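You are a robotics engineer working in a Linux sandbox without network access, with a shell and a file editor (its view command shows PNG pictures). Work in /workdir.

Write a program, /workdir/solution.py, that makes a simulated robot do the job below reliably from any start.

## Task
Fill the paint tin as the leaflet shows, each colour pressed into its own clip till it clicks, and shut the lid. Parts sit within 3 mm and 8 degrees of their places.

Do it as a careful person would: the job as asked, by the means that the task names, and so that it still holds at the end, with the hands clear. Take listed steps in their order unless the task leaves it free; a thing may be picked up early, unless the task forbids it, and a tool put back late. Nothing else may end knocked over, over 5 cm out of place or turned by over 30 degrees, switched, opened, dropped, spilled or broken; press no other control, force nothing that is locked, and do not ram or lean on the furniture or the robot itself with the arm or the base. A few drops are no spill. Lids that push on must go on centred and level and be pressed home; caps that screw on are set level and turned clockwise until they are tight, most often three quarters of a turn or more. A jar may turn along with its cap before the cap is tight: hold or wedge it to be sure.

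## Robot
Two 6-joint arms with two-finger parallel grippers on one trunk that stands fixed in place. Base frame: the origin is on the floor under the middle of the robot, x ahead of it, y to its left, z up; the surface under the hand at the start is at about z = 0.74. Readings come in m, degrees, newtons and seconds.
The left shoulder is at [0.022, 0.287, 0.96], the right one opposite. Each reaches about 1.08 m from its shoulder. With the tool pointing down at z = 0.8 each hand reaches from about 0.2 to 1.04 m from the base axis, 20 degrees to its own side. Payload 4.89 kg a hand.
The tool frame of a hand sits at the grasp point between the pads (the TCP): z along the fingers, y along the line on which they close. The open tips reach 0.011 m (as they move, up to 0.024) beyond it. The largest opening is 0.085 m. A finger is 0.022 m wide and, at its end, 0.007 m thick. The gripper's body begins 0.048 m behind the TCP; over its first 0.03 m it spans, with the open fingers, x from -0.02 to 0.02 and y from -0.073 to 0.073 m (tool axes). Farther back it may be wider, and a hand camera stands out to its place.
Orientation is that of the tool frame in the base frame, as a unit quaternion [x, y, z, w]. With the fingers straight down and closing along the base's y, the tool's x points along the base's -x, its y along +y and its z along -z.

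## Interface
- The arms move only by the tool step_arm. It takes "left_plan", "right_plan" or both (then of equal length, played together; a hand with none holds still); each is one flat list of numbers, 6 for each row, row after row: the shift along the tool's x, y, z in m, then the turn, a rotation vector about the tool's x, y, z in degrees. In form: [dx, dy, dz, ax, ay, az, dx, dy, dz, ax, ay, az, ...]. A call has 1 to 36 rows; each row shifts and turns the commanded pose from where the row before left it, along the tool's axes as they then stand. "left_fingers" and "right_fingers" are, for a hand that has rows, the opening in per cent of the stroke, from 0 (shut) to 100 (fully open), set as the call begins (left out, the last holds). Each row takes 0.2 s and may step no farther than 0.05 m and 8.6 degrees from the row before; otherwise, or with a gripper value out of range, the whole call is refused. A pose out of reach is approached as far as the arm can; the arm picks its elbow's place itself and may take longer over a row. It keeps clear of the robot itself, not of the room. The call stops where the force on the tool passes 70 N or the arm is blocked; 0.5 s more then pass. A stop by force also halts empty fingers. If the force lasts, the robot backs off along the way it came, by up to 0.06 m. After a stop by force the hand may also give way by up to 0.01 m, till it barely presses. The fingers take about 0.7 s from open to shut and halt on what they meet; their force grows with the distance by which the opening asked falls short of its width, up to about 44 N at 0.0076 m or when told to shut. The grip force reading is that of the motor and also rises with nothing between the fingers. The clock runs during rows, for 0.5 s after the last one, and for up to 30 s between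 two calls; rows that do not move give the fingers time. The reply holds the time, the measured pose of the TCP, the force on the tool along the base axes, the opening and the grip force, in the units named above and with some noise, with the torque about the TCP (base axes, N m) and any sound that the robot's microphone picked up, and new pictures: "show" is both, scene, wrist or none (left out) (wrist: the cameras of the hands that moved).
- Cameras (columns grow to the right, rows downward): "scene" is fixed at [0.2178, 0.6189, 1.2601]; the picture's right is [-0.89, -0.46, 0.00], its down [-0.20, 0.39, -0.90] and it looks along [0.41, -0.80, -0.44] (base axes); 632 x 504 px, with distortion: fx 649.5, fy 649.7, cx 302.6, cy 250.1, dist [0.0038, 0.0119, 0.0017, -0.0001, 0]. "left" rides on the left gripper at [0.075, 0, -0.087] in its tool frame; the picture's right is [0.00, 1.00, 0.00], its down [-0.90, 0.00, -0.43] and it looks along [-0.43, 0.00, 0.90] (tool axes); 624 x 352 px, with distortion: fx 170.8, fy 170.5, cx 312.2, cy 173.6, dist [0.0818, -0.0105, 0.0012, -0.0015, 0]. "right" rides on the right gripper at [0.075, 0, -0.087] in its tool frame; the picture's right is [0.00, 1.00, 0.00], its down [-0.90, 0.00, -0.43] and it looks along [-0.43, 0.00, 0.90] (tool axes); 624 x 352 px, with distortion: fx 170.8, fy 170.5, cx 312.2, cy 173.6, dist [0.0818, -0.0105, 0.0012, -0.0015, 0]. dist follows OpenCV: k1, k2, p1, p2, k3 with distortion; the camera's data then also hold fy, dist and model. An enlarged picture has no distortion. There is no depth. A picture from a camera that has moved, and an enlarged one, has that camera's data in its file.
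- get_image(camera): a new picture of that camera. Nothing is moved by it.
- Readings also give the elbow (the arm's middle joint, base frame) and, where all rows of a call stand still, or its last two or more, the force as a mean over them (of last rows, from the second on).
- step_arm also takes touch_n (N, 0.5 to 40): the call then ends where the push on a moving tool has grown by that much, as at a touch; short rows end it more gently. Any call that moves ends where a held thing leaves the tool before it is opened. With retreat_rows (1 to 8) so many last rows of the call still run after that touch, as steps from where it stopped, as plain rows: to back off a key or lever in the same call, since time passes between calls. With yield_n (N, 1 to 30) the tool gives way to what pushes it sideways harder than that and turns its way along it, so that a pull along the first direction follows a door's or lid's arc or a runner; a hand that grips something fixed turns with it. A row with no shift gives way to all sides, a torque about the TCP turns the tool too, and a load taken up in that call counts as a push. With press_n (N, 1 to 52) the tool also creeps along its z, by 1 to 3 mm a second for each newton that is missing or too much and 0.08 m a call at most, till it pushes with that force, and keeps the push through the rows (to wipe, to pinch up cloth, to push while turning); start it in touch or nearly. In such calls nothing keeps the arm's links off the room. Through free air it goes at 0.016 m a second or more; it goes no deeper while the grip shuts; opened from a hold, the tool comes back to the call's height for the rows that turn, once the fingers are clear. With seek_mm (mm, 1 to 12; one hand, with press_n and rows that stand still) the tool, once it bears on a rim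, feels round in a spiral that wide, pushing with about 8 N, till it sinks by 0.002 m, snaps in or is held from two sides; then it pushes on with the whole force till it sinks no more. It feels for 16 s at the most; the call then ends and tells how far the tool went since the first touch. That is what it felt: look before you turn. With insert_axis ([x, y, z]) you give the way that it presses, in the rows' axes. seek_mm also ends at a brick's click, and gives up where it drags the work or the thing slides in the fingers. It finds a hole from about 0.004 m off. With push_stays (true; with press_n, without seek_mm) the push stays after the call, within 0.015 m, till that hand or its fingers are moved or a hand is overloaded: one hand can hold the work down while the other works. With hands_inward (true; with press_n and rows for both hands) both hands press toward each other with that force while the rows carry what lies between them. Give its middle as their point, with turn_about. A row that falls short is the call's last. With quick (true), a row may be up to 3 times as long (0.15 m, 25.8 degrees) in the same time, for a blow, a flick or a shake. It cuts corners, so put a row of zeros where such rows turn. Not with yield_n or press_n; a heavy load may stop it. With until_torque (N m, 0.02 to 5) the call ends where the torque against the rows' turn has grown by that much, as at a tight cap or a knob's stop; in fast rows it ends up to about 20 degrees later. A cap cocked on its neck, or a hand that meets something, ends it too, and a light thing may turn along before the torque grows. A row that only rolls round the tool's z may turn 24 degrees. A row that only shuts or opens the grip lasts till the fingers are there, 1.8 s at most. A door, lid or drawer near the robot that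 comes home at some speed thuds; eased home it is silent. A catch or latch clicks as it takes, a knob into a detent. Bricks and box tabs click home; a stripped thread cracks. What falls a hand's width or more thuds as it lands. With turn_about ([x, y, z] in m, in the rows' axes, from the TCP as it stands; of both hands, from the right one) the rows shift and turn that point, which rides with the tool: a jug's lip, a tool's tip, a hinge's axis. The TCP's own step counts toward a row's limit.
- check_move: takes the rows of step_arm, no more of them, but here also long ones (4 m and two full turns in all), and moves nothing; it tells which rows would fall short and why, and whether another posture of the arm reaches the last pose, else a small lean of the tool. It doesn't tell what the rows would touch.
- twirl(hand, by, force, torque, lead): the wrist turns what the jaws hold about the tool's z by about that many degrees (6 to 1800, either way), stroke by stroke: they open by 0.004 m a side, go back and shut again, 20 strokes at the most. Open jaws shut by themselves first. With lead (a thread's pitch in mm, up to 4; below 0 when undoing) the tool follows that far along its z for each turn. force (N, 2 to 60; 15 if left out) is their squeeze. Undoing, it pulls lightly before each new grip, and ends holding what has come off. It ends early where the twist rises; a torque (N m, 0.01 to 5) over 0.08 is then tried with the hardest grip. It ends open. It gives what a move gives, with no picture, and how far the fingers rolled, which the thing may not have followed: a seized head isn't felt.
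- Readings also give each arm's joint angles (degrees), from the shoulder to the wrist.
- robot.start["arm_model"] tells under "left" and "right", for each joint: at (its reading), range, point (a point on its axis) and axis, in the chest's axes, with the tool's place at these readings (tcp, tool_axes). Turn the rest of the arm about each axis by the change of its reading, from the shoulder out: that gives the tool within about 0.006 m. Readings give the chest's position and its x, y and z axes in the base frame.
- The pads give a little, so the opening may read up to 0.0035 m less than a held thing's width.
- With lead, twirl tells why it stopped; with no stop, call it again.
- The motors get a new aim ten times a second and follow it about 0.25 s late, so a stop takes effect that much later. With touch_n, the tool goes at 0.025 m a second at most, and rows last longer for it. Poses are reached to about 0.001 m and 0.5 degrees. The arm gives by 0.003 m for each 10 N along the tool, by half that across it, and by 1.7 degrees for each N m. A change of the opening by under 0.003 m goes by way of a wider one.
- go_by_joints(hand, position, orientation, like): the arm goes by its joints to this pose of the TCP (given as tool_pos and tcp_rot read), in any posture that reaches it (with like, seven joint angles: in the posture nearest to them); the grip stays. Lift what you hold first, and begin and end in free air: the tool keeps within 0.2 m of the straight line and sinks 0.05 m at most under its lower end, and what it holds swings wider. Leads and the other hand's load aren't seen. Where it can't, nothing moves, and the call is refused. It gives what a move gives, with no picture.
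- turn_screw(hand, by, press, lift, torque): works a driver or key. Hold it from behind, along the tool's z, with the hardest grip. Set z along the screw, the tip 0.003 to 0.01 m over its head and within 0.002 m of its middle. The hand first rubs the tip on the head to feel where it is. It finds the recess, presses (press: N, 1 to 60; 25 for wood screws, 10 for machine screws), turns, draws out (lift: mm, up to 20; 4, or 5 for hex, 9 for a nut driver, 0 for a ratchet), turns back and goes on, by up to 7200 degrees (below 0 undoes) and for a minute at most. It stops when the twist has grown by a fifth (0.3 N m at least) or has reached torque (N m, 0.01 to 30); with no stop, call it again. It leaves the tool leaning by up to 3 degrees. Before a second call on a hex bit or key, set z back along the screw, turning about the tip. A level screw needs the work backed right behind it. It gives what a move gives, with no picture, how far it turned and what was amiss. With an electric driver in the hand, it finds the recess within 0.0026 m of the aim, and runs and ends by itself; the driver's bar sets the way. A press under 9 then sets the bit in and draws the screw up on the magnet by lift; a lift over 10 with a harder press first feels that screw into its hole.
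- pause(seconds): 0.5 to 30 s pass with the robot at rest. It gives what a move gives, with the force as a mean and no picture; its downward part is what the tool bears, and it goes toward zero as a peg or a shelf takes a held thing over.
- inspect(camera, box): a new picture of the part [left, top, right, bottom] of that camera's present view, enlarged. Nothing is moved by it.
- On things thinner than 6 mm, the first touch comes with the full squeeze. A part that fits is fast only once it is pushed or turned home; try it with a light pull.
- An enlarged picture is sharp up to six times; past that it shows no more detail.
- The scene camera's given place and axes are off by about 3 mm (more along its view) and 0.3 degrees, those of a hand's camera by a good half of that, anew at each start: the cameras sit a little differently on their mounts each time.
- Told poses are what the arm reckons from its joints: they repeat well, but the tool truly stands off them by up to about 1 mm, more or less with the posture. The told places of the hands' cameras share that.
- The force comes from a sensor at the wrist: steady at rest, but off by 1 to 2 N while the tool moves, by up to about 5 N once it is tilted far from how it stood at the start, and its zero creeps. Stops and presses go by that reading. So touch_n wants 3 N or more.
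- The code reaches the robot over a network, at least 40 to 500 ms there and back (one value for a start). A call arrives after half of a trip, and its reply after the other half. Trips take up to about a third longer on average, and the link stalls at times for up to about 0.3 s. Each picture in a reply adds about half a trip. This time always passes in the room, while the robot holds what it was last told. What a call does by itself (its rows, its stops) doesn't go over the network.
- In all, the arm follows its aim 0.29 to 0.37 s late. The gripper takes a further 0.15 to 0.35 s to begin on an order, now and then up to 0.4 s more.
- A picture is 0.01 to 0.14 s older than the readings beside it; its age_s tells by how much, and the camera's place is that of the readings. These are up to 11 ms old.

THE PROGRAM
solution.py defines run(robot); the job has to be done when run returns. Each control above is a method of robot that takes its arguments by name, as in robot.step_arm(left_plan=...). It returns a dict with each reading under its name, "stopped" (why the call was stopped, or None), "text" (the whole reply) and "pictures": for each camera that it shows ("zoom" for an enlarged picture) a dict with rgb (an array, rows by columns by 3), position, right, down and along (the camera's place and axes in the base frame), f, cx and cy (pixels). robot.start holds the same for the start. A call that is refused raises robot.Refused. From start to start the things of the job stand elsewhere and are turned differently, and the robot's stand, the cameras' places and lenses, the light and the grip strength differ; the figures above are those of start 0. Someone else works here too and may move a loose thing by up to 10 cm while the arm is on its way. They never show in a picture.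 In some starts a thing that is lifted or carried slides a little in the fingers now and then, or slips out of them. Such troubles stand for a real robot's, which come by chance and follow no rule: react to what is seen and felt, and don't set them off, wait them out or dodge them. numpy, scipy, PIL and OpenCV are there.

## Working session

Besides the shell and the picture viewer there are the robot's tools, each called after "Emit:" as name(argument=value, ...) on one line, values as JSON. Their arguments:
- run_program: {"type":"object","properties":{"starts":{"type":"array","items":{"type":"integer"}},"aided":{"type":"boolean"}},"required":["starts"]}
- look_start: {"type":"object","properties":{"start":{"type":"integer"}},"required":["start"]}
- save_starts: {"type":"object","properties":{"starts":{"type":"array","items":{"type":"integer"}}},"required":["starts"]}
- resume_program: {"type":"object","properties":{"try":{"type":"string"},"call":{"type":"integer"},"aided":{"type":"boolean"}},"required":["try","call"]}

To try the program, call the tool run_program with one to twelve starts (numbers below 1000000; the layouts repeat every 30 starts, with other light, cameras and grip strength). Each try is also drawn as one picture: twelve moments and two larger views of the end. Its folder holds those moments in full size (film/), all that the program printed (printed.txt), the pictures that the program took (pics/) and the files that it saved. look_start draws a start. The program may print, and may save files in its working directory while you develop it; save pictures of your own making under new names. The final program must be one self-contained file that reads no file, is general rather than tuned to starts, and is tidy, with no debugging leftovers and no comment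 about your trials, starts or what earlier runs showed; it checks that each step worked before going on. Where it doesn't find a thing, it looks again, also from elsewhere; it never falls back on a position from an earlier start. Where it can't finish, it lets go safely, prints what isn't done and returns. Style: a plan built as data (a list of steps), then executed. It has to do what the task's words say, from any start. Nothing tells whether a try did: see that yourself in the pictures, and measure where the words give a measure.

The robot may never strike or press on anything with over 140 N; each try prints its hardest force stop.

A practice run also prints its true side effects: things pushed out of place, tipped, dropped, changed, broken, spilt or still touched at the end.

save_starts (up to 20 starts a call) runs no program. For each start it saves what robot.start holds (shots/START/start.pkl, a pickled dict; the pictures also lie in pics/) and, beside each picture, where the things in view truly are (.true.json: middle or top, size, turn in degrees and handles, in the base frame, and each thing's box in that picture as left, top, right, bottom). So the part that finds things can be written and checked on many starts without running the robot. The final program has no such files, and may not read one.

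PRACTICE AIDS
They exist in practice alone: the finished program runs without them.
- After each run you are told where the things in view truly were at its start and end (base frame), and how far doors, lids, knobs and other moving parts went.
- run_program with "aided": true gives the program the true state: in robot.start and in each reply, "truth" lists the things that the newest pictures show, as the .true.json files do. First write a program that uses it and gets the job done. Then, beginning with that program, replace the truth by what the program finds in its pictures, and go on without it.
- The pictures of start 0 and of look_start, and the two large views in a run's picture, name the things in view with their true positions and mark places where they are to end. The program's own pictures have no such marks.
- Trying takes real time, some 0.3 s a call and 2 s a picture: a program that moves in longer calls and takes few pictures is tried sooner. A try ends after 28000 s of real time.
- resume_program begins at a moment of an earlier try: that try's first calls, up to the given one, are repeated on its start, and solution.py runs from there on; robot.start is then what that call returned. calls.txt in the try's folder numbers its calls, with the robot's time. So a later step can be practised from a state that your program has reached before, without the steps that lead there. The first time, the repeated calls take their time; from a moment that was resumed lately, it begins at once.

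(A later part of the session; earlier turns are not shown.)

```bash
cd /workdir; mkdir -p v; cat > mont.py <<'E'
import sys, cv2, numpy as np
def mont(files, cols, out, scale=1.0):
    ims=[cv2.imread(f) if isinstance(f,str) else f for f in files]
    ims=[cv2.resize(i,None,fx=scale,fy=scale,interpolation=cv2.INTER_AREA if scale<1 else cv2.INTER_CUBIC) for i in ims]
    h=max(i.shape[0] for i in ims); w=max(i.shape[1] for i in ims)
    rows=(len(ims)+cols-1)//cols
    o=np.zeros((rows*h,cols*w,3),np.uint8)
    for k,i in enumerate(ims):
        o[k//cols*h:k//cols*h+i.shape[0],k%cols*w:k%cols*w+i.shape[1]]=i
    cv2.imwrite(out,o)
if __name__=='__main__':
    mont(sys.argv[4:],int(sys.argv[2]),sys.argv[1],float(sys.argv[3]))
E
python3 mont.py v/a.png 3 1 shots/{0,1,2,3,4,5}/pics/000_scene.png
python3 mont.py v/b.png 3 1 shots/{6,7,8,9,10,11}/pics/000_scene.png
python3 - <<'E'
import json,pickle
for s in range(30):
    th={}
    for c in ['scene','left','right']:
        for t in json.load(open(f'shots/{s}/pics/000_{c}.true.json'))['things']:
            th[(t['name'],tuple(t['centre']))]=t
    st=pickle.load(open(f'shots/{s}/start.pkl','rb'))
    print(s, st['left_tool_pos'],st['right_tool_pos'],st['pictures']['scene']['position'], st['chest position'])
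    b=[t for t in th.values() if t['name']=='watercolour block']
    import numpy as np
    c=np.array([t['centre'] for t in b])
    print('   blocks',len(b),c.min(0),c.max(0),set(tuple(t['size']) for t in b), set(t['tilt'] for t in b))
    for t in th.values():
        if t['name']!='watercolour block': print('   ',{k:v for k,v in t.items() if k!='box'})
E
```

```text
0 [0.5417, 0.144, 1.0657] [0.4835, -0.3775, 1.0055] [0.2178 0.6189 1.2601] [-0.0001, -0.0, 0.96]
   blocks 12 [ 0.507 -0.382  0.746] [0.806 0.14  0.746] {(0.019, 0.03, 0.012)} {0}
    {'name': 'paint tin', 'centre': [0.765, -0.085, 0.747], 'size': [0.188, 0.116, 0.014], 'yaw': -89.0, 'tilt': 0, 'foot_top_z': [0.74, 0.754]}
    {'name': 'travel brush', 'centre': [0.631, -0.16, 0.754], 'size': [0.12, 0.009, 0.009], 'yaw': -72.0, 'tilt': 7, 'foot_top_z': [0.749, 0.759]}
    {'name': 'dabbing pad', 'centre': [0.767, 0.213, 0.747], 'size': [0.026, 0.034, 0.014], 'yaw': -9.0, 'tilt': 0, 'foot_top_z': [0.74, 0.754]}
    {'name': 'water dipper', 'centre': [0.559, -0.358, 0.747], 'size': [0.028, 0.028, 0.015], 'yaw': -146.0, 'tilt': 0, 'foot_top_z': [0.74, 0.755]}
1 [0.5543, 0.0864, 1.0589] [0.4987, -0.3972, 0.9891] [0.2404 0.617  1.1552] [-0.0001, 0.0001, 0.9601]
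   blocks 12 [ 0.362 -0.375  0.746] [0.701 0.092 0.746] {(0.019, 0.03, 0.012)} {0}
    {'name': 'paint tin', 'centre': [0.654, -0.13, 0.747], 'size': [0.188, 0.116, 0.014], 'yaw': -89.0, 'tilt': 0, 'foot_top_z': [0.74, 0.754]}
    {'name': 'travel brush', 'centre': [0.507, -0.115, 0.754], 'size': [0.12, 0.009, 0.009], 'yaw': -90.0, 'tilt': 7, 'foot_top_z': [0.749, 0.759]}
    {'name': 'dabbing pad', 'centre': [0.424, -0.176, 0.747], 'size': [0.026, 0.034, 0.014], 'yaw': 101.0, 'tilt': 0, 'foot_top_z': [0.74, 0.754]}
    {'name': 'water dipper', 'centre': [0.485, 0.0, 0.747], 'size': [0.028, 0.028, 0.015], 'yaw': 139.0, 'tilt': 0, 'foot_top_z': [0.74, 0.755]}
2 [0.5485, 0.1163, 1.0321] [0.4097, -0.3823, 0.994] [0.3468 0.6332 1.049 ] [0.0, 0.0001, 0.9599]
   blocks 12 [ 0.375 -0.38   0.746] [0.753 0.053 0.746] {(0.019, 0.03, 0.012)} {0}
    {'name': 'paint tin', 'centre': [0.719, -0.152, 0.747], 'size': [0.188, 0.116, 0.014], 'yaw': -90.0, 'tilt': 0, 'foot_top_z': [0.74, 0.754]}
    {'name': 'travel brush', 'centre': [0.628, -0.266, 0.754], 'size': [0.12, 0.009, 0.009], 'yaw': -93.0, 'tilt': 7, 'foot_top_z': [0.749, 0.759]}
    {'name': 'dabbing pad', 'centre': [0.756, -0.015, 0.747], 'size': [0.026, 0.034, 0.014], 'yaw': -2.0, 'tilt': 0, 'foot_top_z': [0.74, 0.754]}
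    {'name': 'water dipper', 'centre': [0.51, -0.126, 0.747], 'size': [0.028, 0.028, 0.015], 'yaw': 161.0, 'tilt': 0, 'foot_top_z': [0.74, 0.755]}
3 [0.5542, 0.0831, 1.0178] [0.502, -0.4393, 1.0386] [0.3708 0.6957 1.1405] [0.0, 0.0, 0.9601]
   blocks 12 [ 0.43  -0.317  0.746] [0.805 0.187 0.746] {(0.019, 0.03, 0.012)} {0}
    {'name': 'paint tin', 'centre': [0.663, -0.186, 0.747], 'size': [0.188, 0.116, 0.014], 'yaw': 89.0, 'tilt': 0, 'foot_top_z': [0.74, 0.754]}
    {'name': 'travel brush', 'centre': [0.559, -0.126, 0.754], 'size': [0.12, 0.009, 0.009], 'yaw': -89.0, 'tilt': 7, 'foot_top_z': [0.749, 0.759]}
    {'name': 'dabbing pad', 'centre': [0.624, -0.028, 0.747], 'size': [0.026, 0.034, 0.014], 'yaw': 164.0, 'tilt': 0, 'foot_top_z': [0.74, 0.754]}
    {'name': 'water dipper', 'centre': [0.812, -0.378, 0.747], 'size': [0.028, 0.028, 0.015], 'yaw': -115.0, 'tilt': 0, 'foot_top_z': [0.74, 0.755]}
4 [0.6425, 0.0773, 1.0051] [0.61, -0.489, 1.0263] [0.3449 1.0244 1.3208] [0.0, 0.0001, 0.9599]
   blocks 12 [ 0.422 -0.465  0.746] [0.822 0.165 0.746] {(0.019, 0.03, 0.012)} {0}
    {'name': 'paint tin', 'centre': [0.697, -0.118, 0.747], 'size': [0.188, 0.116, 0.014], 'yaw': -14.0, 'tilt': 0, 'foot_top_z': [0.74, 0.754]}
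    {'name': 'travel brush', 'centre': [0.546, -0.152, 0.754], 'size': [0.12, 0.009, 0.009], 'yaw': -99.0, 'tilt': 7, 'foot_top_z': [0.749, 0.759]}
    {'name': 'dabbing pad', 'centre': [0.428, -0.049, 0.747], 'size': [0.026, 0.034, 0.014], 'yaw': -37.0, 'tilt': 0, 'foot_top_z': [0.74, 0.754]}
    {'name': 'water dipper', 'centre': [0.424, -0.113, 0.747], 'size': [0.028, 0.028, 0.015], 'yaw': -158.0, 'tilt': 0, 'foot_top_z': [0.74, 0.755]}
5 [0.5607, 0.0098, 1.0316] [0.4031, -0.5139, 1.069] [0.1305 0.4912 1.2241] [0.0001, 0.0001, 0.96]
   blocks 12 [ 0.382 -0.547  0.746] [0.768 0.04  0.746] {(0.019, 0.03, 0.012)} {0}
    {'name': 'paint tin', 'centre': [0.657, -0.213, 0.747], 'size': [0.188, 0.116, 0.014], 'yaw': -92.0, 'tilt': 0, 'foot_top_z': [0.74, 0.754]}
    {'name': 'travel brush', 'centre': [0.557, -0.166, 0.754], 'size': [0.12, 0.009, 0.009], 'yaw': -98.0, 'tilt': 7, 'foot_top_z': [0.749, 0.759]}
    {'name': 'dabbing pad', 'centre': [0.584, 0.025, 0.747], 'size': [0.026, 0.034, 0.014], 'yaw': 147.0, 'tilt': 0, 'foot_top_z': [0.74, 0.754]}
    {'name': 'water dipper', 'centre': [0.751, -0.35, 0.747], 'size': [0.028, 0.028, 0.015], 'yaw': 10.0, 'tilt': 0, 'foot_top_z': [0.74, 0.755]}
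6 [0.5498, 0.11, 1.0555] [0.4111, -0.3808, 0.9866] [-0.1123  1.334   1.4278] [0.0001, -0.0001, 0.96]
   blocks 12 [ 0.352 -0.378  0.746] [0.79  0.169 0.746] {(0.019, 0.03, 0.012)} {0}
    {'name': 'paint tin', 'centre': [0.656, -0.166, 0.747], 'size': [0.188, 0.116, 0.014], 'yaw': -163.0, 'tilt': 0, 'foot_top_z': [0.74, 0.754]}
    {'name': 'travel brush', 'centre': [0.632, -0.004, 0.754], 'size': [0.12, 0.009, 0.009], 'yaw': -65.0, 'tilt': 7, 'foot_top_z': [0.749, 0.759]}
    {'name': 'dabbing pad', 'centre': [0.478, -0.207, 0.747], 'size': [0.026, 0.034, 0.014], 'yaw': 101.0, 'tilt': 0, 'foot_top_z': [0.74, 0.754]}
    {'name': 'water dipper', 'centre': [0.556, -0.028, 0.747], 'size': [0.028, 0.028, 0.015], 'yaw': -70.0, 'tilt': 0, 'foot_top_z': [0.74, 0.755]}
7 [0.6533, 0.0309, 1.0005] [0.5903, -0.4567, 1.0702] [0.318  0.5917 1.2354] [-0.0, -0.0001, 0.9601]
   blocks 12 [ 0.464 -0.464  0.746] [0.826 0.09  0.746] {(0.019, 0.03, 0.012)} {0}
    {'name': 'paint tin', 'centre': [0.757, -0.247, 0.747], 'size': [0.188, 0.116, 0.014], 'yaw': 1.0, 'tilt': 0, 'foot_top_z': [0.74, 0.754]}
    {'name': 'travel brush', 'centre': [0.618, -0.211, 0.754], 'size': [0.12, 0.009, 0.009], 'yaw': -81.0, 'tilt': 7, 'foot_top_z': [0.749, 0.759]}
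    {'name': 'dabbing pad', 'centre': [0.792, 0.164, 0.747], 'size': [0.026, 0.034, 0.014], 'yaw': -84.0, 'tilt': 0, 'foot_top_z': [0.74, 0.754]}
    {'name': 'water dipper', 'centre': [0.823, -0.352, 0.747], 'size': [0.028, 0.028, 0.015], 'yaw': 94.0, 'tilt': 0, 'foot_top_z': [0.74, 0.755]}
8 [0.5548, 0.0808, 1.0341] [0.4429, -0.43, 1.0728] [-0.1307  1.2612  1.4558] [0.0, -0.0, 0.9601]
   blocks 12 [ 0.412 -0.395  0.746] [0.853 0.169 0.746] {(0.019, 0.03, 0.012)} {0}
    {'name': 'paint tin', 'centre': [0.688, -0.156, 0.747], 'size': [0.188, 0.116, 0.014], 'yaw': -81.0, 'tilt': 0, 'foot_top_z': [0.74, 0.754]}
    {'name': 'travel brush', 'centre': [0.546, -0.131, 0.754], 'size': [0.12, 0.009, 0.009], 'yaw': -92.0, 'tilt': 7, 'foot_top_z': [0.749, 0.759]}
    {'name': 'dabbing pad', 'centre': [0.512, -0.284, 0.747], 'size': [0.026, 0.034, 0.014], 'yaw': -81.0, 'tilt': 0, 'foot_top_z': [0.74, 0.754]}
    {'name': 'water dipper', 'centre': [0.574, -0.238, 0.747], 'size': [0.028, 0.028, 0.015], 'yaw': -35.0, 'tilt': 0, 'foot_top_z': [0.74, 0.755]}
9 [0.628, 0.0478, 0.9829] [0.6843, -0.4143, 0.9804] [0.1612 0.63   1.1112] [-0.0001, 0.0, 0.9599]
   blocks 12 [ 0.562 -0.464  0.746] [0.774 0.198 0.746] {(0.019, 0.03, 0.012)} {0}
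    {'name': 'paint tin', 'centre': [0.753, -0.156, 0.747], 'size': [0.188, 0.116, 0.014], 'yaw': 159.0, 'tilt': 0, 'foot_top_z': [0.74, 0.754]}
    {'name': 'travel brush', 'centre': [0.576, -0.075, 0.754], 'size': [0.12, 0.009, 0.009], 'yaw': -118.0, 'tilt': 7, 'foot_top_z': [0.749, 0.759]}
    {'name': 'dabbing pad', 'centre': [0.801, 0.095, 0.747], 'size': [0.026, 0.034, 0.014], 'yaw': -99.0, 'tilt': 0, 'foot_top_z': [0.74, 0.754]}
    {'name': 'water dipper', 'centre': [0.472, -0.008, 0.747], 'size': [0.028, 0.028, 0.015], 'yaw': 124.0, 'tilt': 0, 'foot_top_z': [0.74, 0.755]}
10 [0.646, 0.0292, 0.9821] [0.424, -0.3671, 1.0324] [ 0.3118 -0.2496  1.7617] [-0.0001, 0.0, 0.9601]
   blocks 12 [ 0.336 -0.35   0.746] [0.774 0.187 0.746] {(0.019, 0.03, 0.012)} {0}
    {'name': 'paint tin', 'centre': [0.624, -0.113, 0.747], 'size': [0.188, 0.116, 0.014], 'yaw': -86.0, 'tilt': 0, 'foot_top_z': [0.74, 0.754]}
    {'name': 'travel brush', 'centre': [0.523, -0.152, 0.754], 'size': [0.12, 0.009, 0.009], 'yaw': -87.0, 'tilt': 7, 'foot_top_z': [0.749, 0.759]}
    {'name': 'dabbing pad', 'centre': [0.447, -0.044, 0.747], 'size': [0.026, 0.034, 0.014], 'yaw': -163.0, 'tilt': 0, 'foot_top_z': [0.74, 0.754]}
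    {'name': 'water dipper', 'centre': [0.578, 0.027, 0.747], 'size': [0.028, 0.028, 0.015], 'yaw': -124.0, 'tilt': 0, 'foot_top_z': [0.74, 0.755]}
11 [0.6073, 0.1097, 1.046] [0.678, -0.3923, 0.9898] [0.0993 0.4431 1.2485] [0.0002, -0.0, 0.9599]
   blocks 12 [ 0.467 -0.379  0.746] [0.85  0.08  0.746] {(0.019, 0.03, 0.012)} {0}
    {'name': 'paint tin', 'centre': [0.735, -0.113, 0.747], 'size': [0.188, 0.116, 0.014], 'yaw': -83.0, 'tilt': 0, 'foot_top_z': [0.74, 0.754]}
    {'name': 'travel brush', 'centre': [0.578, -0.19, 0.754], 'size': [0.12, 0.009, 0.009], 'yaw': -81.0, 'tilt': 7, 'foot_top_z': [0.749, 0.759]}
    {'name': 'dabbing pad', 'centre': [0.708, 0.086, 0.747], 'size': [0.026, 0.034, 0.014], 'yaw': 117.0, 'tilt': 0, 'foot_top_z': [0.74, 0.754]}
    {'name': 'water dipper', 'centre': [0.541, -0.32, 0.747], 'size': [0.028, 0.028, 0.015], 'yaw': -75.0, 'tilt': 0, 'foot_top_z': [0.74, 0.755]}
12 [0.552, 0.099, 1.0037] [0.45, -0.3343, 1.0004] [0.342  0.7415 1.1545] [0.0001, 0.0001, 0.96]
   blocks 12 [ 0.519 -0.371  0.746] [0.824 0.219 0.746] {(0.019, 0.03, 0.012)} {0}
    {'name': 'paint tin', 'centre': [0.726, -0.098, 0.747], 'size': [0.188, 0.116, 0.014], 'yaw': -98.0, 'tilt': 0, 'foot_top_z': [0.74, 0.754]}
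    {'name': 'travel brush', 'centre': [0.607, -0.128, 0.754], 'size': [0.12, 0.009, 0.009], 'yaw': -83.0, 'tilt': 7, 'foot_top_z': [0.749, 0.759]}
    {'name': 'dabbing pad', 'centre': [0.83, 0.148, 0.747], 'size': [0.026, 0.034, 0.014], 'yaw': -99.0, 'tilt': 0, 'foot_top_z': [0.74, 0.754]}
    {'name': 'water dipper', 'centre': [0.518, -0.177, 0.747], 'size': [0.028, 0.028, 0.015], 'yaw': 150.0, 'tilt': 0, 'foot_top_z': [0.74, 0.755]}
13 [0.5601, -0.0171, 0.9998] [0.4495, -0.3342, 1.0463] [-0.203   0.8766  1.3218] [-0.0, 0.0, 0.9599]
   blocks 12 [ 0.405 -0.345  0.746] [0.819 0.195 0.746] {(0.019, 0.03, 0.012)} {0}
    {'name': 'paint tin', 'centre': [0.694, -0.134, 0.747], 'size': [0.188, 0.116, 0.014], 'yaw': -82.0, 'tilt': 0, 'foot_top_z': [0.74, 0.754]}
    {'name': 'travel brush', 'centre': [0.578, -0.118, 0.754], 'size': [0.12, 0.009, 0.009], 'yaw': -100.0, 'tilt': 7, 'foot_top_z': [0.749, 0.759]}
    {'name': 'dabbing pad', 'centre': [0.552, 0.091, 0.747], 'size': [0.026, 0.034, 0.014], 'yaw': -50.0, 'tilt': 0, 'foot_top_z': [0.74, 0.754]}
    {'name': 'water dipper', 'centre': [0.542, -0.282, 0.747], 'size': [0.028, 0.028, 0.015], 'yaw': 57.0, 'tilt': 0, 'foot_top_z': [0.74, 0.755]}
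14 [0.6468, 0.099, 0.9914] [0.6138, -0.3829, 1.0207] [0.2909 0.535  1.0926] [0.0, 0.0, 0.9601]
   blocks 12 [ 0.574 -0.416  0.746] [0.911 0.118 0.746] {(0.019, 0.03, 0.012)} {0}
    {'name': 'paint tin', 'centre': [0.868, -0.093, 0.747], 'size': [0.188, 0.116, 0.014], 'yaw': -76.0, 'tilt': 0, 'foot_top_z': [0.74, 0.754]}
    {'name': 'travel brush', 'centre': [0.722, -0.138, 0.754], 'size': [0.12, 0.009, 0.009], 'yaw': -72.0, 'tilt': 7, 'foot_top_z': [0.749, 0.759]}
    {'name': 'dabbing pad', 'centre': [0.588, -0.162, 0.747], 'size': [0.026, 0.034, 0.014], 'yaw': -136.0, 'tilt': 0, 'foot_top_z': [0.74, 0.754]}
    {'name': 'water dipper', 'centre': [0.794, -0.322, 0.747], 'size': [0.028, 0.028, 0.015], 'yaw': 70.0, 'tilt': 0, 'foot_top_z': [0.74, 0.755]}
15 [0.558, 0.0525, 1.043] [0.3772, -0.4143, 1.0005] [0.2278 0.6375 1.2101] [-0.0001, 0.0, 0.96]
   blocks 12 [ 0.472 -0.455  0.746] [0.799 0.183 0.746] {(0.019, 0.03, 0.012)} {0}
    {'name': 'paint tin', 'centre': [0.665, -0.089, 0.747], 'size': [0.188, 0.116, 0.014], 'yaw': 22.0, 'tilt': 0, 'foot_top_z': [0.74, 0.754]}
    {'name': 'travel brush', 'centre': [0.518, -0.001, 0.754], 'size': [0.12, 0.009, 0.009], 'yaw': -100.0, 'tilt': 7, 'foot_top_z': [0.749, 0.759]}
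    {'name': 'dabbing pad', 'centre': [0.357, 0.024, 0.747], 'size': [0.026, 0.034, 0.014], 'yaw': -13.0, 'tilt': 0, 'foot_top_z': [0.74, 0.754]}
    {'name': 'water dipper', 'centre': [0.528, -0.297, 0.747], 'size': [0.028, 0.028, 0.015], 'yaw': 88.0, 'tilt': 0, 'foot_top_z': [0.74, 0.755]}
16 [0.5597, -0.0015, 1.006] [0.5233, -0.4194, 1.0085] [0.1206 0.816  1.2009] [0.0001, 0.0, 0.96]
   blocks 12 [ 0.541 -0.504  0.746] [0.888 0.094 0.746] {(0.019, 0.03, 0.012)} {0}
    {'name': 'paint tin', 'centre': [0.741, -0.244, 0.747], 'size': [0.188, 0.116, 0.014], 'yaw': -87.0, 'tilt': 0, 'foot_top_z': [0.74, 0.754]}
    {'name': 'travel brush', 'centre': [0.617, -0.214, 0.754], 'size': [0.12, 0.009, 0.009], 'yaw': -93.0, 'tilt': 7, 'foot_top_z': [0.749, 0.759]}
    {'name': 'dabbing pad', 'centre': [0.556, -0.267, 0.747], 'size': [0.026, 0.034, 0.014], 'yaw': -131.0, 'tilt': 0, 'foot_top_z': [0.74, 0.754]}
    {'name': 'water dipper', 'centre': [0.655, -0.446, 0.747], 'size': [0.028, 0.028, 0.015], 'yaw': 66.0, 'tilt': 0, 'foot_top_z': [0.74, 0.755]}
17 [0.5594, 0.0371, 1.0774] [0.5941, -0.4922, 1.0233] [-0.1681  0.6512  1.2441] [-0.0, -0.0001, 0.96]
   blocks 12 [ 0.385 -0.464  0.746] [0.804 0.103 0.746] {(0.019, 0.03, 0.012)} {0}
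    {'name': 'paint tin', 'centre': [0.71, -0.141, 0.747], 'size': [0.188, 0.116, 0.014], 'yaw': -178.0, 'tilt': 0, 'foot_top_z': [0.74, 0.754]}
    {'name': 'travel brush', 'centre': [0.546, -0.241, 0.754], 'size': [0.12, 0.009, 0.009], 'yaw': -100.0, 'tilt': 7, 'foot_top_z': [0.749, 0.759]}
    {'name': 'dabbing pad', 'centre': [0.75, -0.047, 0.747], 'size': [0.026, 0.034, 0.014], 'yaw': 105.0, 'tilt': 0, 'foot_top_z': [0.74, 0.754]}
    {'name': 'water dipper', 'centre': [0.739, -0.435, 0.747], 'size': [0.028, 0.028, 0.015], 'yaw': 134.0, 'tilt': 0, 'foot_top_z': [0.74, 0.755]}
18 [0.5552, 0.0771, 1.032] [0.4197, -0.3717, 1.0225] [0.0413 0.5469 1.2311] [-0.0001, -0.0001, 0.9599]
   blocks 12 [ 0.486 -0.422  0.746] [0.825 0.195 0.746] {(0.019, 0.03, 0.012)} {0}
    {'name': 'paint tin', 'centre': [0.746, -0.056, 0.747], 'size': [0.188, 0.116, 0.014], 'yaw': -15.0, 'tilt': 0, 'foot_top_z': [0.74, 0.754]}
    {'name': 'travel brush', 'centre': [0.603, -0.129, 0.754], 'size': [0.12, 0.009, 0.009], 'yaw': -98.0, 'tilt': 7, 'foot_top_z': [0.749, 0.759]}
    {'name': 'dabbing pad', 'centre': [0.623, 0.121, 0.747], 'size': [0.026, 0.034, 0.014], 'yaw': 152.0, 'tilt': 0, 'foot_top_z': [0.74, 0.754]}
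    {'name': 'water dipper', 'centre': [0.443, -0.149, 0.747], 'size': [0.028, 0.028, 0.015], 'yaw': -166.0, 'tilt': 0, 'foot_top_z': [0.74, 0.755]}
19 [0.5603, 0.0152, 1.0218] [0.4437, -0.5171, 1.0733] [-0.0287  0.9574  1.2383] [0.0003, -0.0001, 0.9599]
   blocks 12 [ 0.383 -0.508  0.746] [0.761 0.1   0.746] {(0.019, 0.03, 0.012)} {0}
    {'name': 'paint tin', 'centre': [0.654, -0.307, 0.747], 'size': [0.188, 0.116, 0.014], 'yaw': -93.0, 'tilt': 0, 'foot_top_z': [0.74, 0.754]}
    {'name': 'travel brush', 'centre': [0.56, -0.139, 0.754], 'size': [0.12, 0.009, 0.009], 'yaw': -91.0, 'tilt': 7, 'foot_top_z': [0.749, 0.759]}
    {'name': 'dabbing pad', 'centre': [0.514, -0.386, 0.747], 'size': [0.026, 0.034, 0.014], 'yaw': -26.0, 'tilt': 0, 'foot_top_z': [0.74, 0.754]}
    {'name': 'water dipper', 'centre': [0.329, -0.273, 0.747], 'size': [0.028, 0.028, 0.015], 'yaw': 27.0, 'tilt': 0, 'foot_top_z': [0.74, 0.755]}
20 [0.6466, 0.0131, 0.9775] [0.5282, -0.4107, 1.0643] [0.1787 0.7228 1.0935] [-0.0001, -0.0001, 0.96]
   blocks 12 [ 0.413 -0.389  0.746] [0.755 0.19  0.746] {(0.019, 0.03, 0.012)} {0}
    {'name': 'paint tin', 'centre': [0.624, -0.118, 0.747], 'size': [0.188, 0.116, 0.014], 'yaw': -94.0, 'tilt': 0, 'foot_top_z': [0.74, 0.754]}
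    {'name': 'travel brush', 'centre': [0.51, -0.18, 0.754], 'size': [0.12, 0.009, 0.009], 'yaw': -103.0, 'tilt': 7, 'foot_top_z': [0.749, 0.759]}
    {'name': 'dabbing pad', 'centre': [0.521, -0.007, 0.747], 'size': [0.026, 0.034, 0.014], 'yaw': -95.0, 'tilt': 0, 'foot_top_z': [0.74, 0.754]}
    {'name': 'water dipper', 'centre': [0.674, -0.363, 0.747], 'size': [0.028, 0.028, 0.015], 'yaw': -15.0, 'tilt': 0, 'foot_top_z': [0.74, 0.755]}
21 [0.6444, 0.0535, 1.0085] [0.513, -0.3997, 1.0421] [0.2734 0.5809 1.1884] [0.0001, 0.0002, 0.9599]
   blocks 12 [ 0.478 -0.378  0.746] [0.816 0.135 0.746] {(0.019, 0.03, 0.012)} {0}
    {'name': 'paint tin', 'centre': [0.769, -0.115, 0.747], 'size': [0.188, 0.116, 0.014], 'yaw': 16.0, 'tilt': 0, 'foot_top_z': [0.74, 0.754]}
    {'name': 'travel brush', 'centre': [0.618, -0.117, 0.754], 'size': [0.12, 0.009, 0.009], 'yaw': -96.0, 'tilt': 7, 'foot_top_z': [0.749, 0.759]}
    {'name': 'dabbing pad', 'centre': [0.587, 0.016, 0.747], 'size': [0.026, 0.034, 0.014], 'yaw': 127.0, 'tilt': 0, 'foot_top_z': [0.74, 0.754]}
    {'name': 'water dipper', 'centre': [0.537, -0.279, 0.747], 'size': [0.028, 0.028, 0.015], 'yaw': 87.0, 'tilt': 0, 'foot_top_z': [0.74, 0.755]}
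22 [0.5603, 0.0041, 1.0202] [0.4492, -0.3921, 0.9876] [0.0714 0.5807 1.1226] [0.0, -0.0001, 0.96]
   blocks 12 [ 0.357 -0.365  0.746] [0.69  0.175 0.746] {(0.019, 0.03, 0.012)} {0}
    {'name': 'paint tin', 'centre': [0.63, -0.089, 0.747], 'size': [0.188, 0.116, 0.014], 'yaw': -95.0, 'tilt': 0, 'foot_top_z': [0.74, 0.754]}
    {'name': 'travel brush', 'centre': [0.52, -0.076, 0.754], 'size': [0.12, 0.009, 0.009], 'yaw': -74.0, 'tilt': 7, 'foot_top_z': [0.749, 0.759]}
    {'name': 'dabbing pad', 'centre': [0.44, -0.015, 0.747], 'size': [0.026, 0.034, 0.014], 'yaw': -142.0, 'tilt': 0, 'foot_top_z': [0.74, 0.754]}
    {'name': 'water dipper', 'centre': [0.702, -0.301, 0.747], 'size': [0.028, 0.028, 0.015], 'yaw': 117.0, 'tilt': 0, 'foot_top_z': [0.74, 0.755]}
23 [0.593, 0.0757, 1.0299] [0.5718, -0.4247, 1.0517] [0.2527 0.9319 1.2315] [0.0001, -0.0, 0.96]
   blocks 12 [ 0.375 -0.354  0.746] [0.75  0.131 0.746] {(0.019, 0.03, 0.012)} {0}
    {'name': 'paint tin', 'centre': [0.632, -0.127, 0.747], 'size': [0.188, 0.116, 0.014], 'yaw': -99.0, 'tilt': 0, 'foot_top_z': [0.74, 0.754]}
    {'name': 'travel brush', 'centre': [0.512, -0.104, 0.754], 'size': [0.12, 0.009, 0.009], 'yaw': -93.0, 'tilt': 7, 'foot_top_z': [0.749, 0.759]}
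    {'name': 'dabbing pad', 'centre': [0.407, 0.011, 0.747], 'size': [0.026, 0.034, 0.014], 'yaw': -95.0, 'tilt': 0, 'foot_top_z': [0.74, 0.754]}
    {'name': 'water dipper', 'centre': [0.506, -0.267, 0.747], 'size': [0.028, 0.028, 0.015], 'yaw': -67.0, 'tilt': 0, 'foot_top_z': [0.74, 0.755]}
24 [0.5602, 0.012, 1.0251] [0.3556, -0.4328, 1.0394] [0.3384 0.595  1.2526] [-0.0002, 0.0001, 0.9601]
   blocks 12 [ 0.386 -0.423  0.746] [0.733 0.114 0.746] {(0.019, 0.03, 0.012)} {0}
    {'name': 'paint tin', 'centre': [0.617, -0.149, 0.747], 'size': [0.188, 0.116, 0.014], 'yaw': -88.0, 'tilt': 0, 'foot_top_z': [0.74, 0.754]}
    {'name': 'travel brush', 'centre': [0.515, -0.068, 0.754], 'size': [0.12, 0.009, 0.009], 'yaw': -90.0, 'tilt': 7, 'foot_top_z': [0.749, 0.759]}
    {'name': 'dabbing pad', 'centre': [0.438, -0.06, 0.747], 'size': [0.026, 0.034, 0.014], 'yaw': -140.0, 'tilt': 0, 'foot_top_z': [0.74, 0.754]}
    {'name': 'water dipper', 'centre': [0.745, -0.336, 0.747], 'size': [0.028, 0.028, 0.015], 'yaw': 81.0, 'tilt': 0, 'foot_top_z': [0.74, 0.755]}
25 [0.6446, 0.0552, 0.9875] [0.4489, -0.4947, 1.074] [0.0404 0.9639 1.117 ] [0.0001, 0.0001, 0.9598]
   blocks 12 [ 0.44  -0.472  0.746] [0.739 0.101 0.746] {(0.019, 0.03, 0.012)} {0}
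    {'name': 'paint tin', 'centre': [0.618, -0.211, 0.747], 'size': [0.188, 0.116, 0.014], 'yaw': -83.0, 'tilt': 0, 'foot_top_z': [0.74, 0.754]}
    {'name': 'travel brush', 'centre': [0.473, -0.183, 0.754], 'size': [0.12, 0.009, 0.009], 'yaw': -117.0, 'tilt': 7, 'foot_top_z': [0.749, 0.759]}
    {'name': 'dabbing pad', 'centre': [0.738, -0.041, 0.747], 'size': [0.026, 0.034, 0.014], 'yaw': -86.0, 'tilt': 0, 'foot_top_z': [0.74, 0.754]}
    {'name': 'water dipper', 'centre': [0.389, -0.277, 0.747], 'size': [0.028, 0.028, 0.015], 'yaw': 63.0, 'tilt': 0, 'foot_top_z': [0.74, 0.755]}
26 [0.557, 0.0642, 1.0358] [0.4835, -0.4015, 1.0668] [0.1575 0.6794 1.0523] [-0.0, 0.0002, 0.9601]
   blocks 11 [ 0.356 -0.344  0.746] [0.763 0.201 0.746] {(0.019, 0.03, 0.012)} {0}
    {'name': 'paint tin', 'centre': [0.618, -0.118, 0.747], 'size': [0.188, 0.116, 0.014], 'yaw': -100.0, 'tilt': 0, 'foot_top_z': [0.74, 0.754]}
    {'name': 'travel brush', 'centre': [0.514, -0.095, 0.754], 'size': [0.12, 0.009, 0.009], 'yaw': -92.0, 'tilt': 7, 'foot_top_z': [0.749, 0.759]}
    {'name': 'dabbing pad', 'centre': [0.413, -0.166, 0.747], 'size': [0.026, 0.034, 0.014], 'yaw': 67.0, 'tilt': 0, 'foot_top_z': [0.74, 0.754]}
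    {'name': 'water dipper', 'centre': [0.675, -0.336, 0.747], 'size': [0.028, 0.028, 0.015], 'yaw': -11.0, 'tilt': 0, 'foot_top_z': [0.74, 0.755]}
    {'name': 'brush rest', 'centre': [0.513, -0.095, 0.747], 'size': [0.1, 0.03, 0.015], 'yaw': -92.0, 'tilt': 0, 'foot_top_z': [0.74, 0.755]}
27 [0.6119, 0.132, 0.9838] [0.5825, -0.334, 1.0017] [0.0164 0.9537 1.1108] [-0.0001, -0.0, 0.96]
   blocks 11 [ 0.549 -0.41   0.746] [0.863 0.192 0.746] {(0.019, 0.03, 0.012)} {0}
    {'name': 'paint tin', 'centre': [0.743, -0.103, 0.747], 'size': [0.188, 0.116, 0.014], 'yaw': -89.0, 'tilt': 0, 'foot_top_z': [0.74, 0.754]}
    {'name': 'travel brush', 'centre': [0.633, -0.187, 0.754], 'size': [0.12, 0.009, 0.009], 'yaw': -79.0, 'tilt': 7, 'foot_top_z': [0.749, 0.759]}
    {'name': 'dabbing pad', 'centre': [0.67, 0.09, 0.747], 'size': [0.026, 0.034, 0.014], 'yaw': 91.0, 'tilt': 0, 'foot_top_z': [0.74, 0.754]}
    {'name': 'water dipper', 'centre': [0.602, 0.031, 0.747], 'size': [0.028, 0.028, 0.015], 'yaw': 70.0, 'tilt': 0, 'foot_top_z': [0.74, 0.755]}
    {'name': 'tape spindle', 'centre': [0.726, 0.301, 0.781], 'size': [0.026, 0.026, 0.083], 'yaw': -90.0, 'tilt': 0, 'foot_top_z': [0.74, 0.823]}
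28 [0.5563, 0.0668, 1.0311] [0.3988, -0.3934, 0.9845] [0.2131 0.9397 1.4018] [0.0, -0.0001, 0.9599]
   blocks 12 [ 0.392 -0.414  0.746] [0.735 0.088 0.746] {(0.019, 0.03, 0.012)} {0}
    {'name': 'paint tin', 'centre': [0.651, -0.077, 0.747], 'size': [0.188, 0.116, 0.014], 'yaw': 5.0, 'tilt': 0, 'foot_top_z': [0.74, 0.754]}
    {'name': 'travel brush', 'centre': [0.51, -0.154, 0.754], 'size': [0.12, 0.009, 0.009], 'yaw': -91.0, 'tilt': 7, 'foot_top_z': [0.749, 0.759]}
    {'name': 'dabbing pad', 'centre': [0.485, 0.118, 0.747], 'size': [0.026, 0.034, 0.014], 'yaw': 29.0, 'tilt': 0, 'foot_top_z': [0.74, 0.754]}
    {'name': 'water dipper', 'centre': [0.388, -0.137, 0.747], 'size': [0.028, 0.028, 0.015], 'yaw': 65.0, 'tilt': 0, 'foot_top_z': [0.74, 0.755]}
29 [0.5579, 0.0516, 1.0622] [0.4166, -0.3751, 1.0174] [0.0816 0.5175 1.0982] [0.0002, 0.0001, 0.9601]
   blocks 11 [ 0.46  -0.358  0.746] [0.801 0.174 0.746] {(0.019, 0.03, 0.012)} {0}
    {'name': 'paint tin', 'centre': [0.659, -0.153, 0.747], 'size': [0.188, 0.116, 0.014], 'yaw': -84.0, 'tilt': 0, 'foot_top_z': [0.74, 0.754]}
    {'name': 'travel brush', 'centre': [0.528, -0.101, 0.754], 'size': [0.12, 0.009, 0.009], 'yaw': -70.0, 'tilt': 7, 'foot_top_z': [0.749, 0.759]}
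    {'name': 'dabbing pad', 'centre': [0.705, 0.041, 0.747], 'size': [0.026, 0.034, 0.014], 'yaw': 18.0, 'tilt': 0, 'foot_top_z': [0.74, 0.754]}
    {'name': 'water dipper', 'centre': [0.599, -0.3, 0.747], 'size': [0.028, 0.028, 0.015], 'yaw': -25.0, 'tilt': 0, 'foot_top_z': [0.74, 0.755]}
    {'name': 'brush rest', 'centre': [0.527, -0.101, 0.747], 'size': [0.1, 0.03, 0.015], 'yaw': -70.0, 'tilt': 0, 'foot_top_z': [0.74, 0.755]}
```

View /workdir/v/a.png

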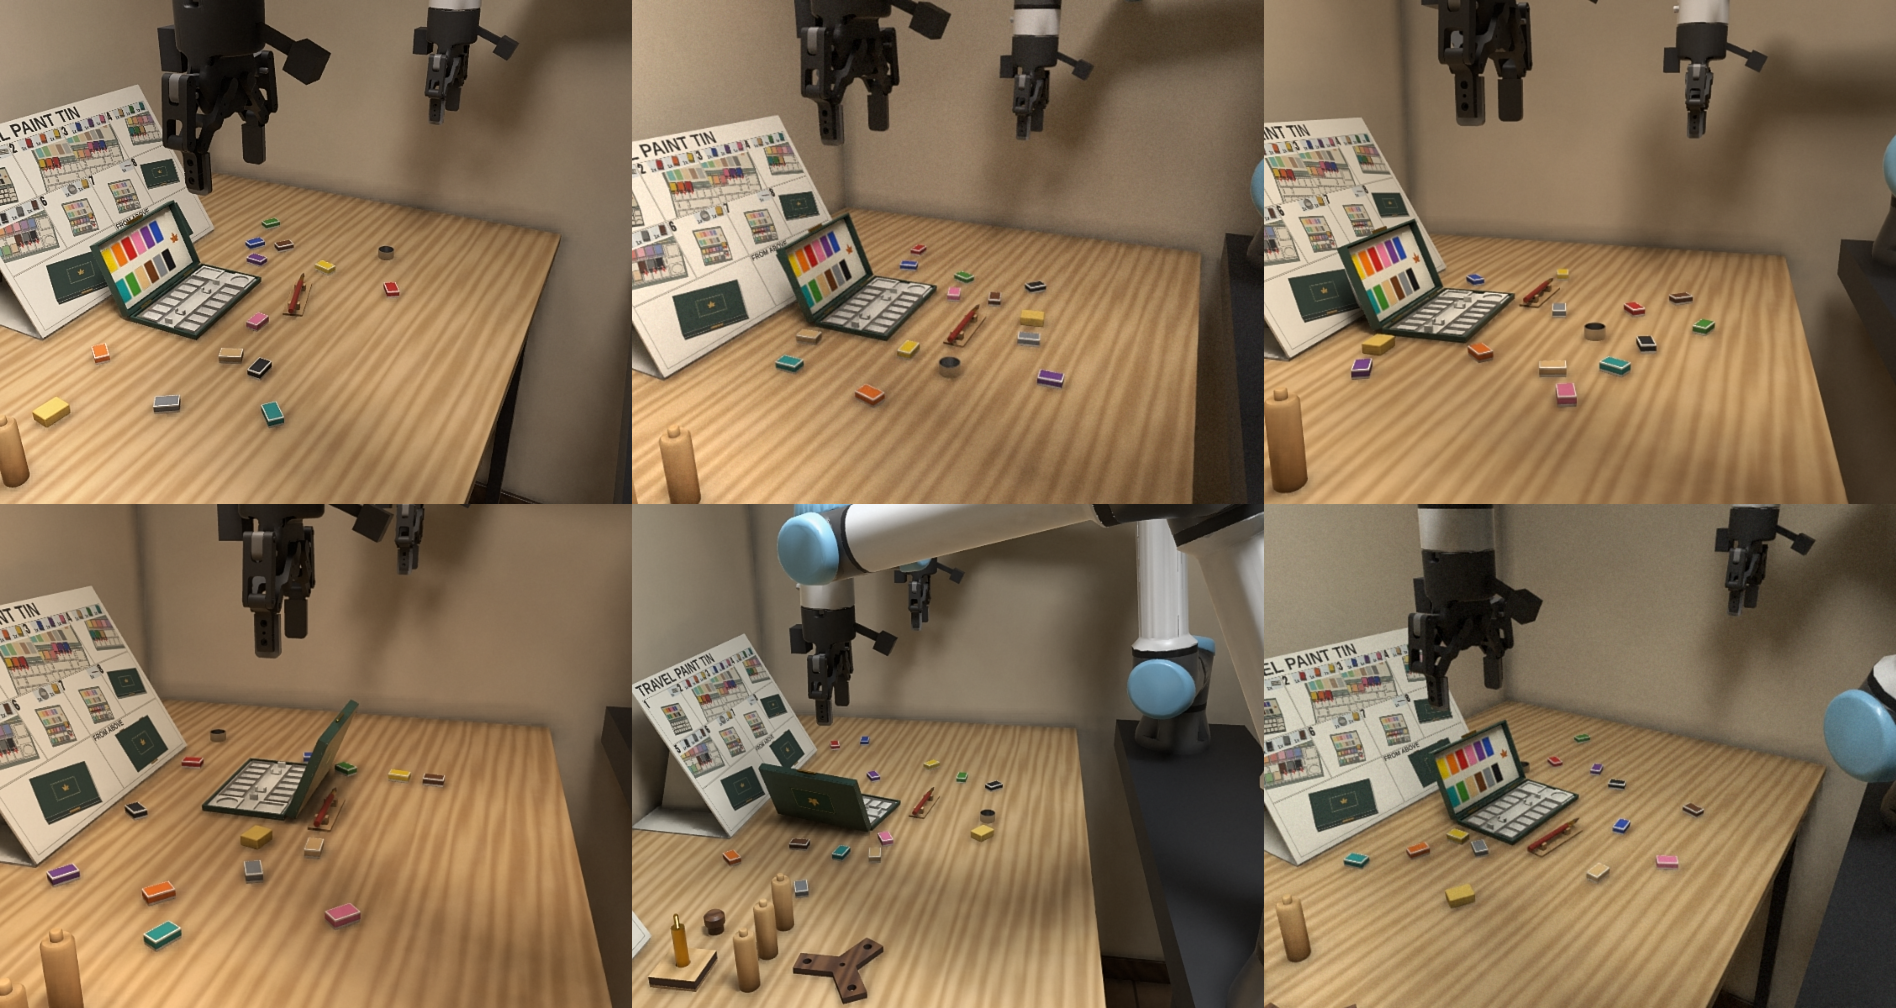

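View /workdir/v/b.png

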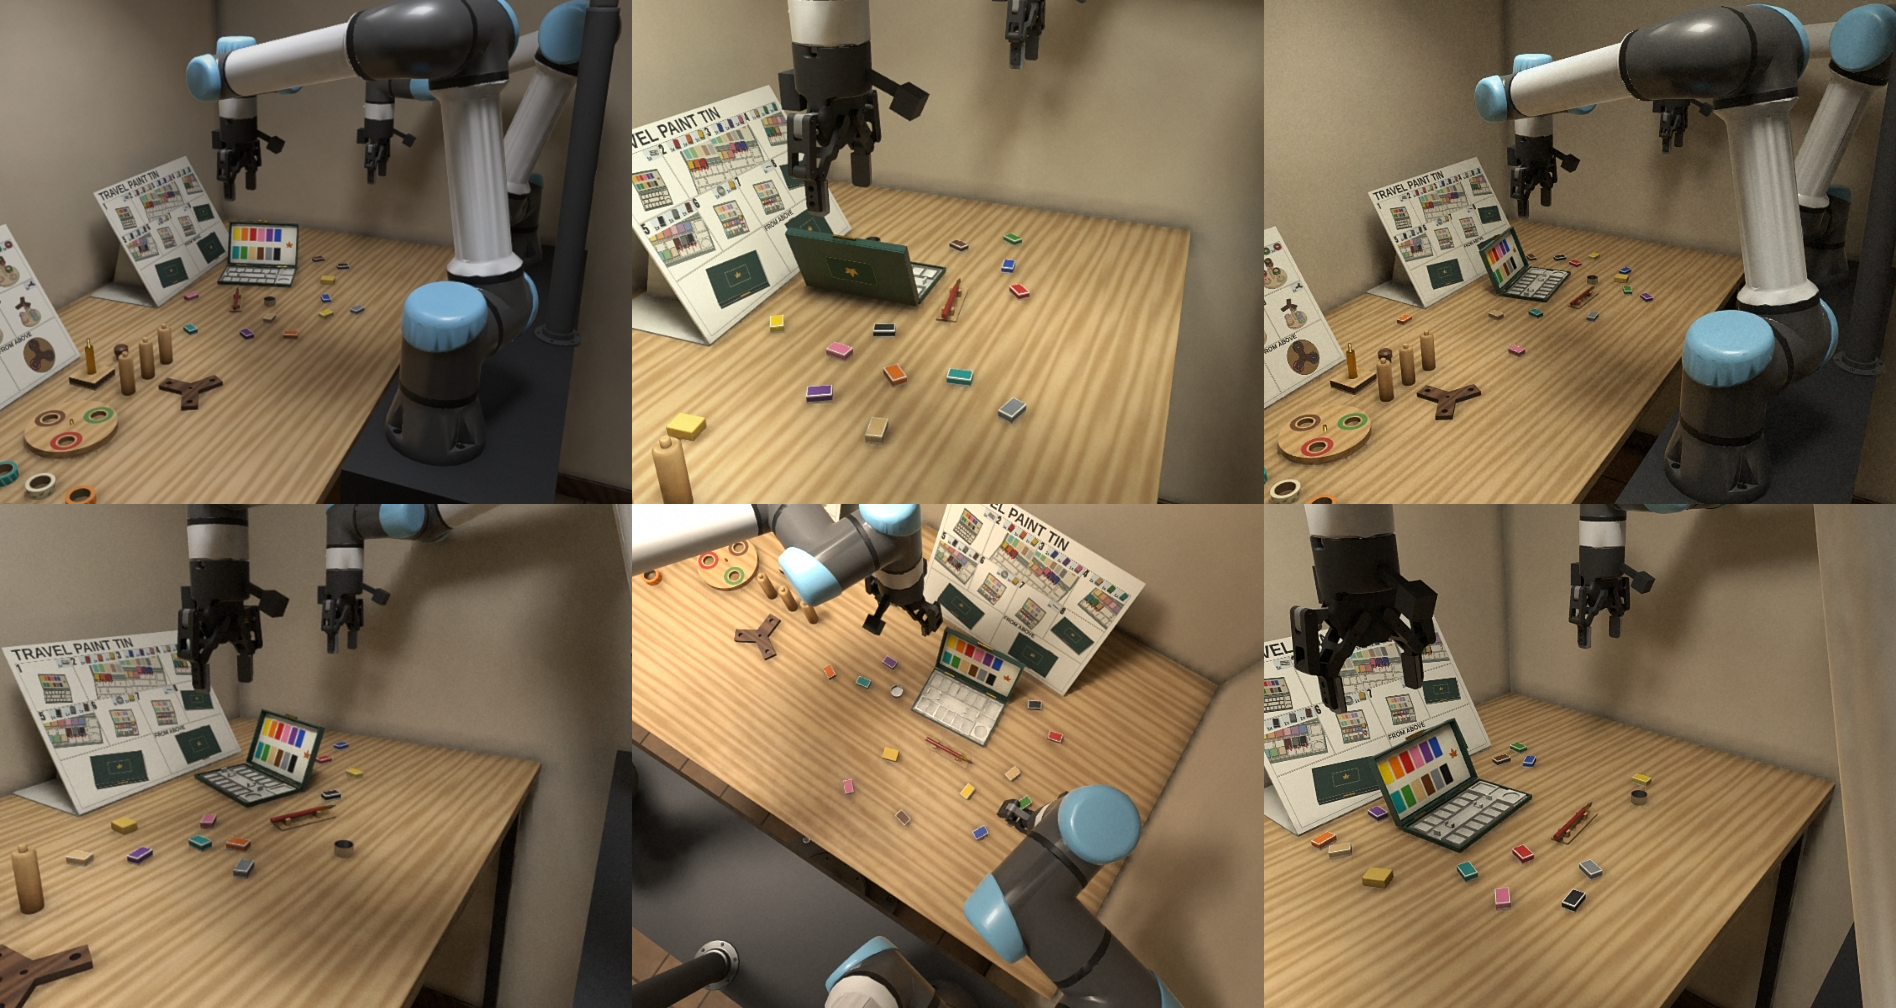

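```bash
cd /workdir; cat > solution.py <<'E'
import numpy as np, cv2, pickle
from scipy.spatial.transform import Rotation as Rot

def run(robot):
    st=dict(robot.start)
    def move(hand,p,R,**kw):
        nonlocal st
        p0=np.array(st[hand+'_tool_pos']); R0=Rot.from_quat(st[hand+'_tcp_rot'])
        rv=(R0.inv()*R).as_rotvec()
        n=int(max(1,np.ceil(np.linalg.norm(p-p0)/0.04),np.ceil(np.degrees(np.linalg.norm(rv))/8)))
        rows=[];Rc=R0
        for i in range(n):
            rows+=list(Rc.inv().apply((p-p0)/n))+list(np.degrees(rv/n))
            Rc=Rc*Rot.from_rotvec(rv/n)
        r=robot.step_arm(**{hand+'_plan':[float(x) for x in rows]},**kw)
        st.update(r); print(r['text']); return r
    def save(name,pic):
        cv2.imwrite(name+'.png',pic['rgb'][:,:,::-1]); pickle.dump(pic,open(name+'.pkl','wb'))
        print(name,{k:(v if k!='rgb' else v.shape) for k,v in pic.items()})
    print(robot.start.get('truth'))
    down=Rot.from_quat([0,1,0,0])
    move('left',np.array([0.45,0.35,1.06]),down)
    r=robot.inspect(camera='scene',box=[0,80,230,340]); save('s1',r['pictures']['zoom']); print(r.keys(), r['text'])
    r=move('right',np.array([0.72,-0.085,1.0]),down*Rot.from_euler('y',-15,degrees=True),show='both'); save('w1',r['pictures']['right'])
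    r=move('right',np.array([0.80,-0.085,1.05]),down*Rot.from_euler('y',-60,degrees=True),show='both'); save('w2',r['pictures']['right'])
    r=robot.inspect(camera='right',box=[150,0,470,240]); save('z2',r['pictures']['zoom']); print(r['text'])
    for i,b in enumerate([[190,10,320,130],[300,10,430,130],[190,110,320,230],[300,110,430,230]]):
        r=robot.inspect(camera='right',box=b); save('z2_%d'%i,r['pictures']['zoom'])
    r=move('right',np.array([0.78,-0.085,0.90]),down,show='both'); save('w3',r['pictures']['right'])
    r=robot.inspect(camera='right',box=[230,90,400,200]); save('z3',r['pictures']['zoom'])
    print(r.get('truth'))
E
python3 mont.py v/a.png 4 0.75 shots/{12,13,14,15,16,17,18,19,20,21,22,23}/pics/000_scene.png
```

```text
(no output)
```

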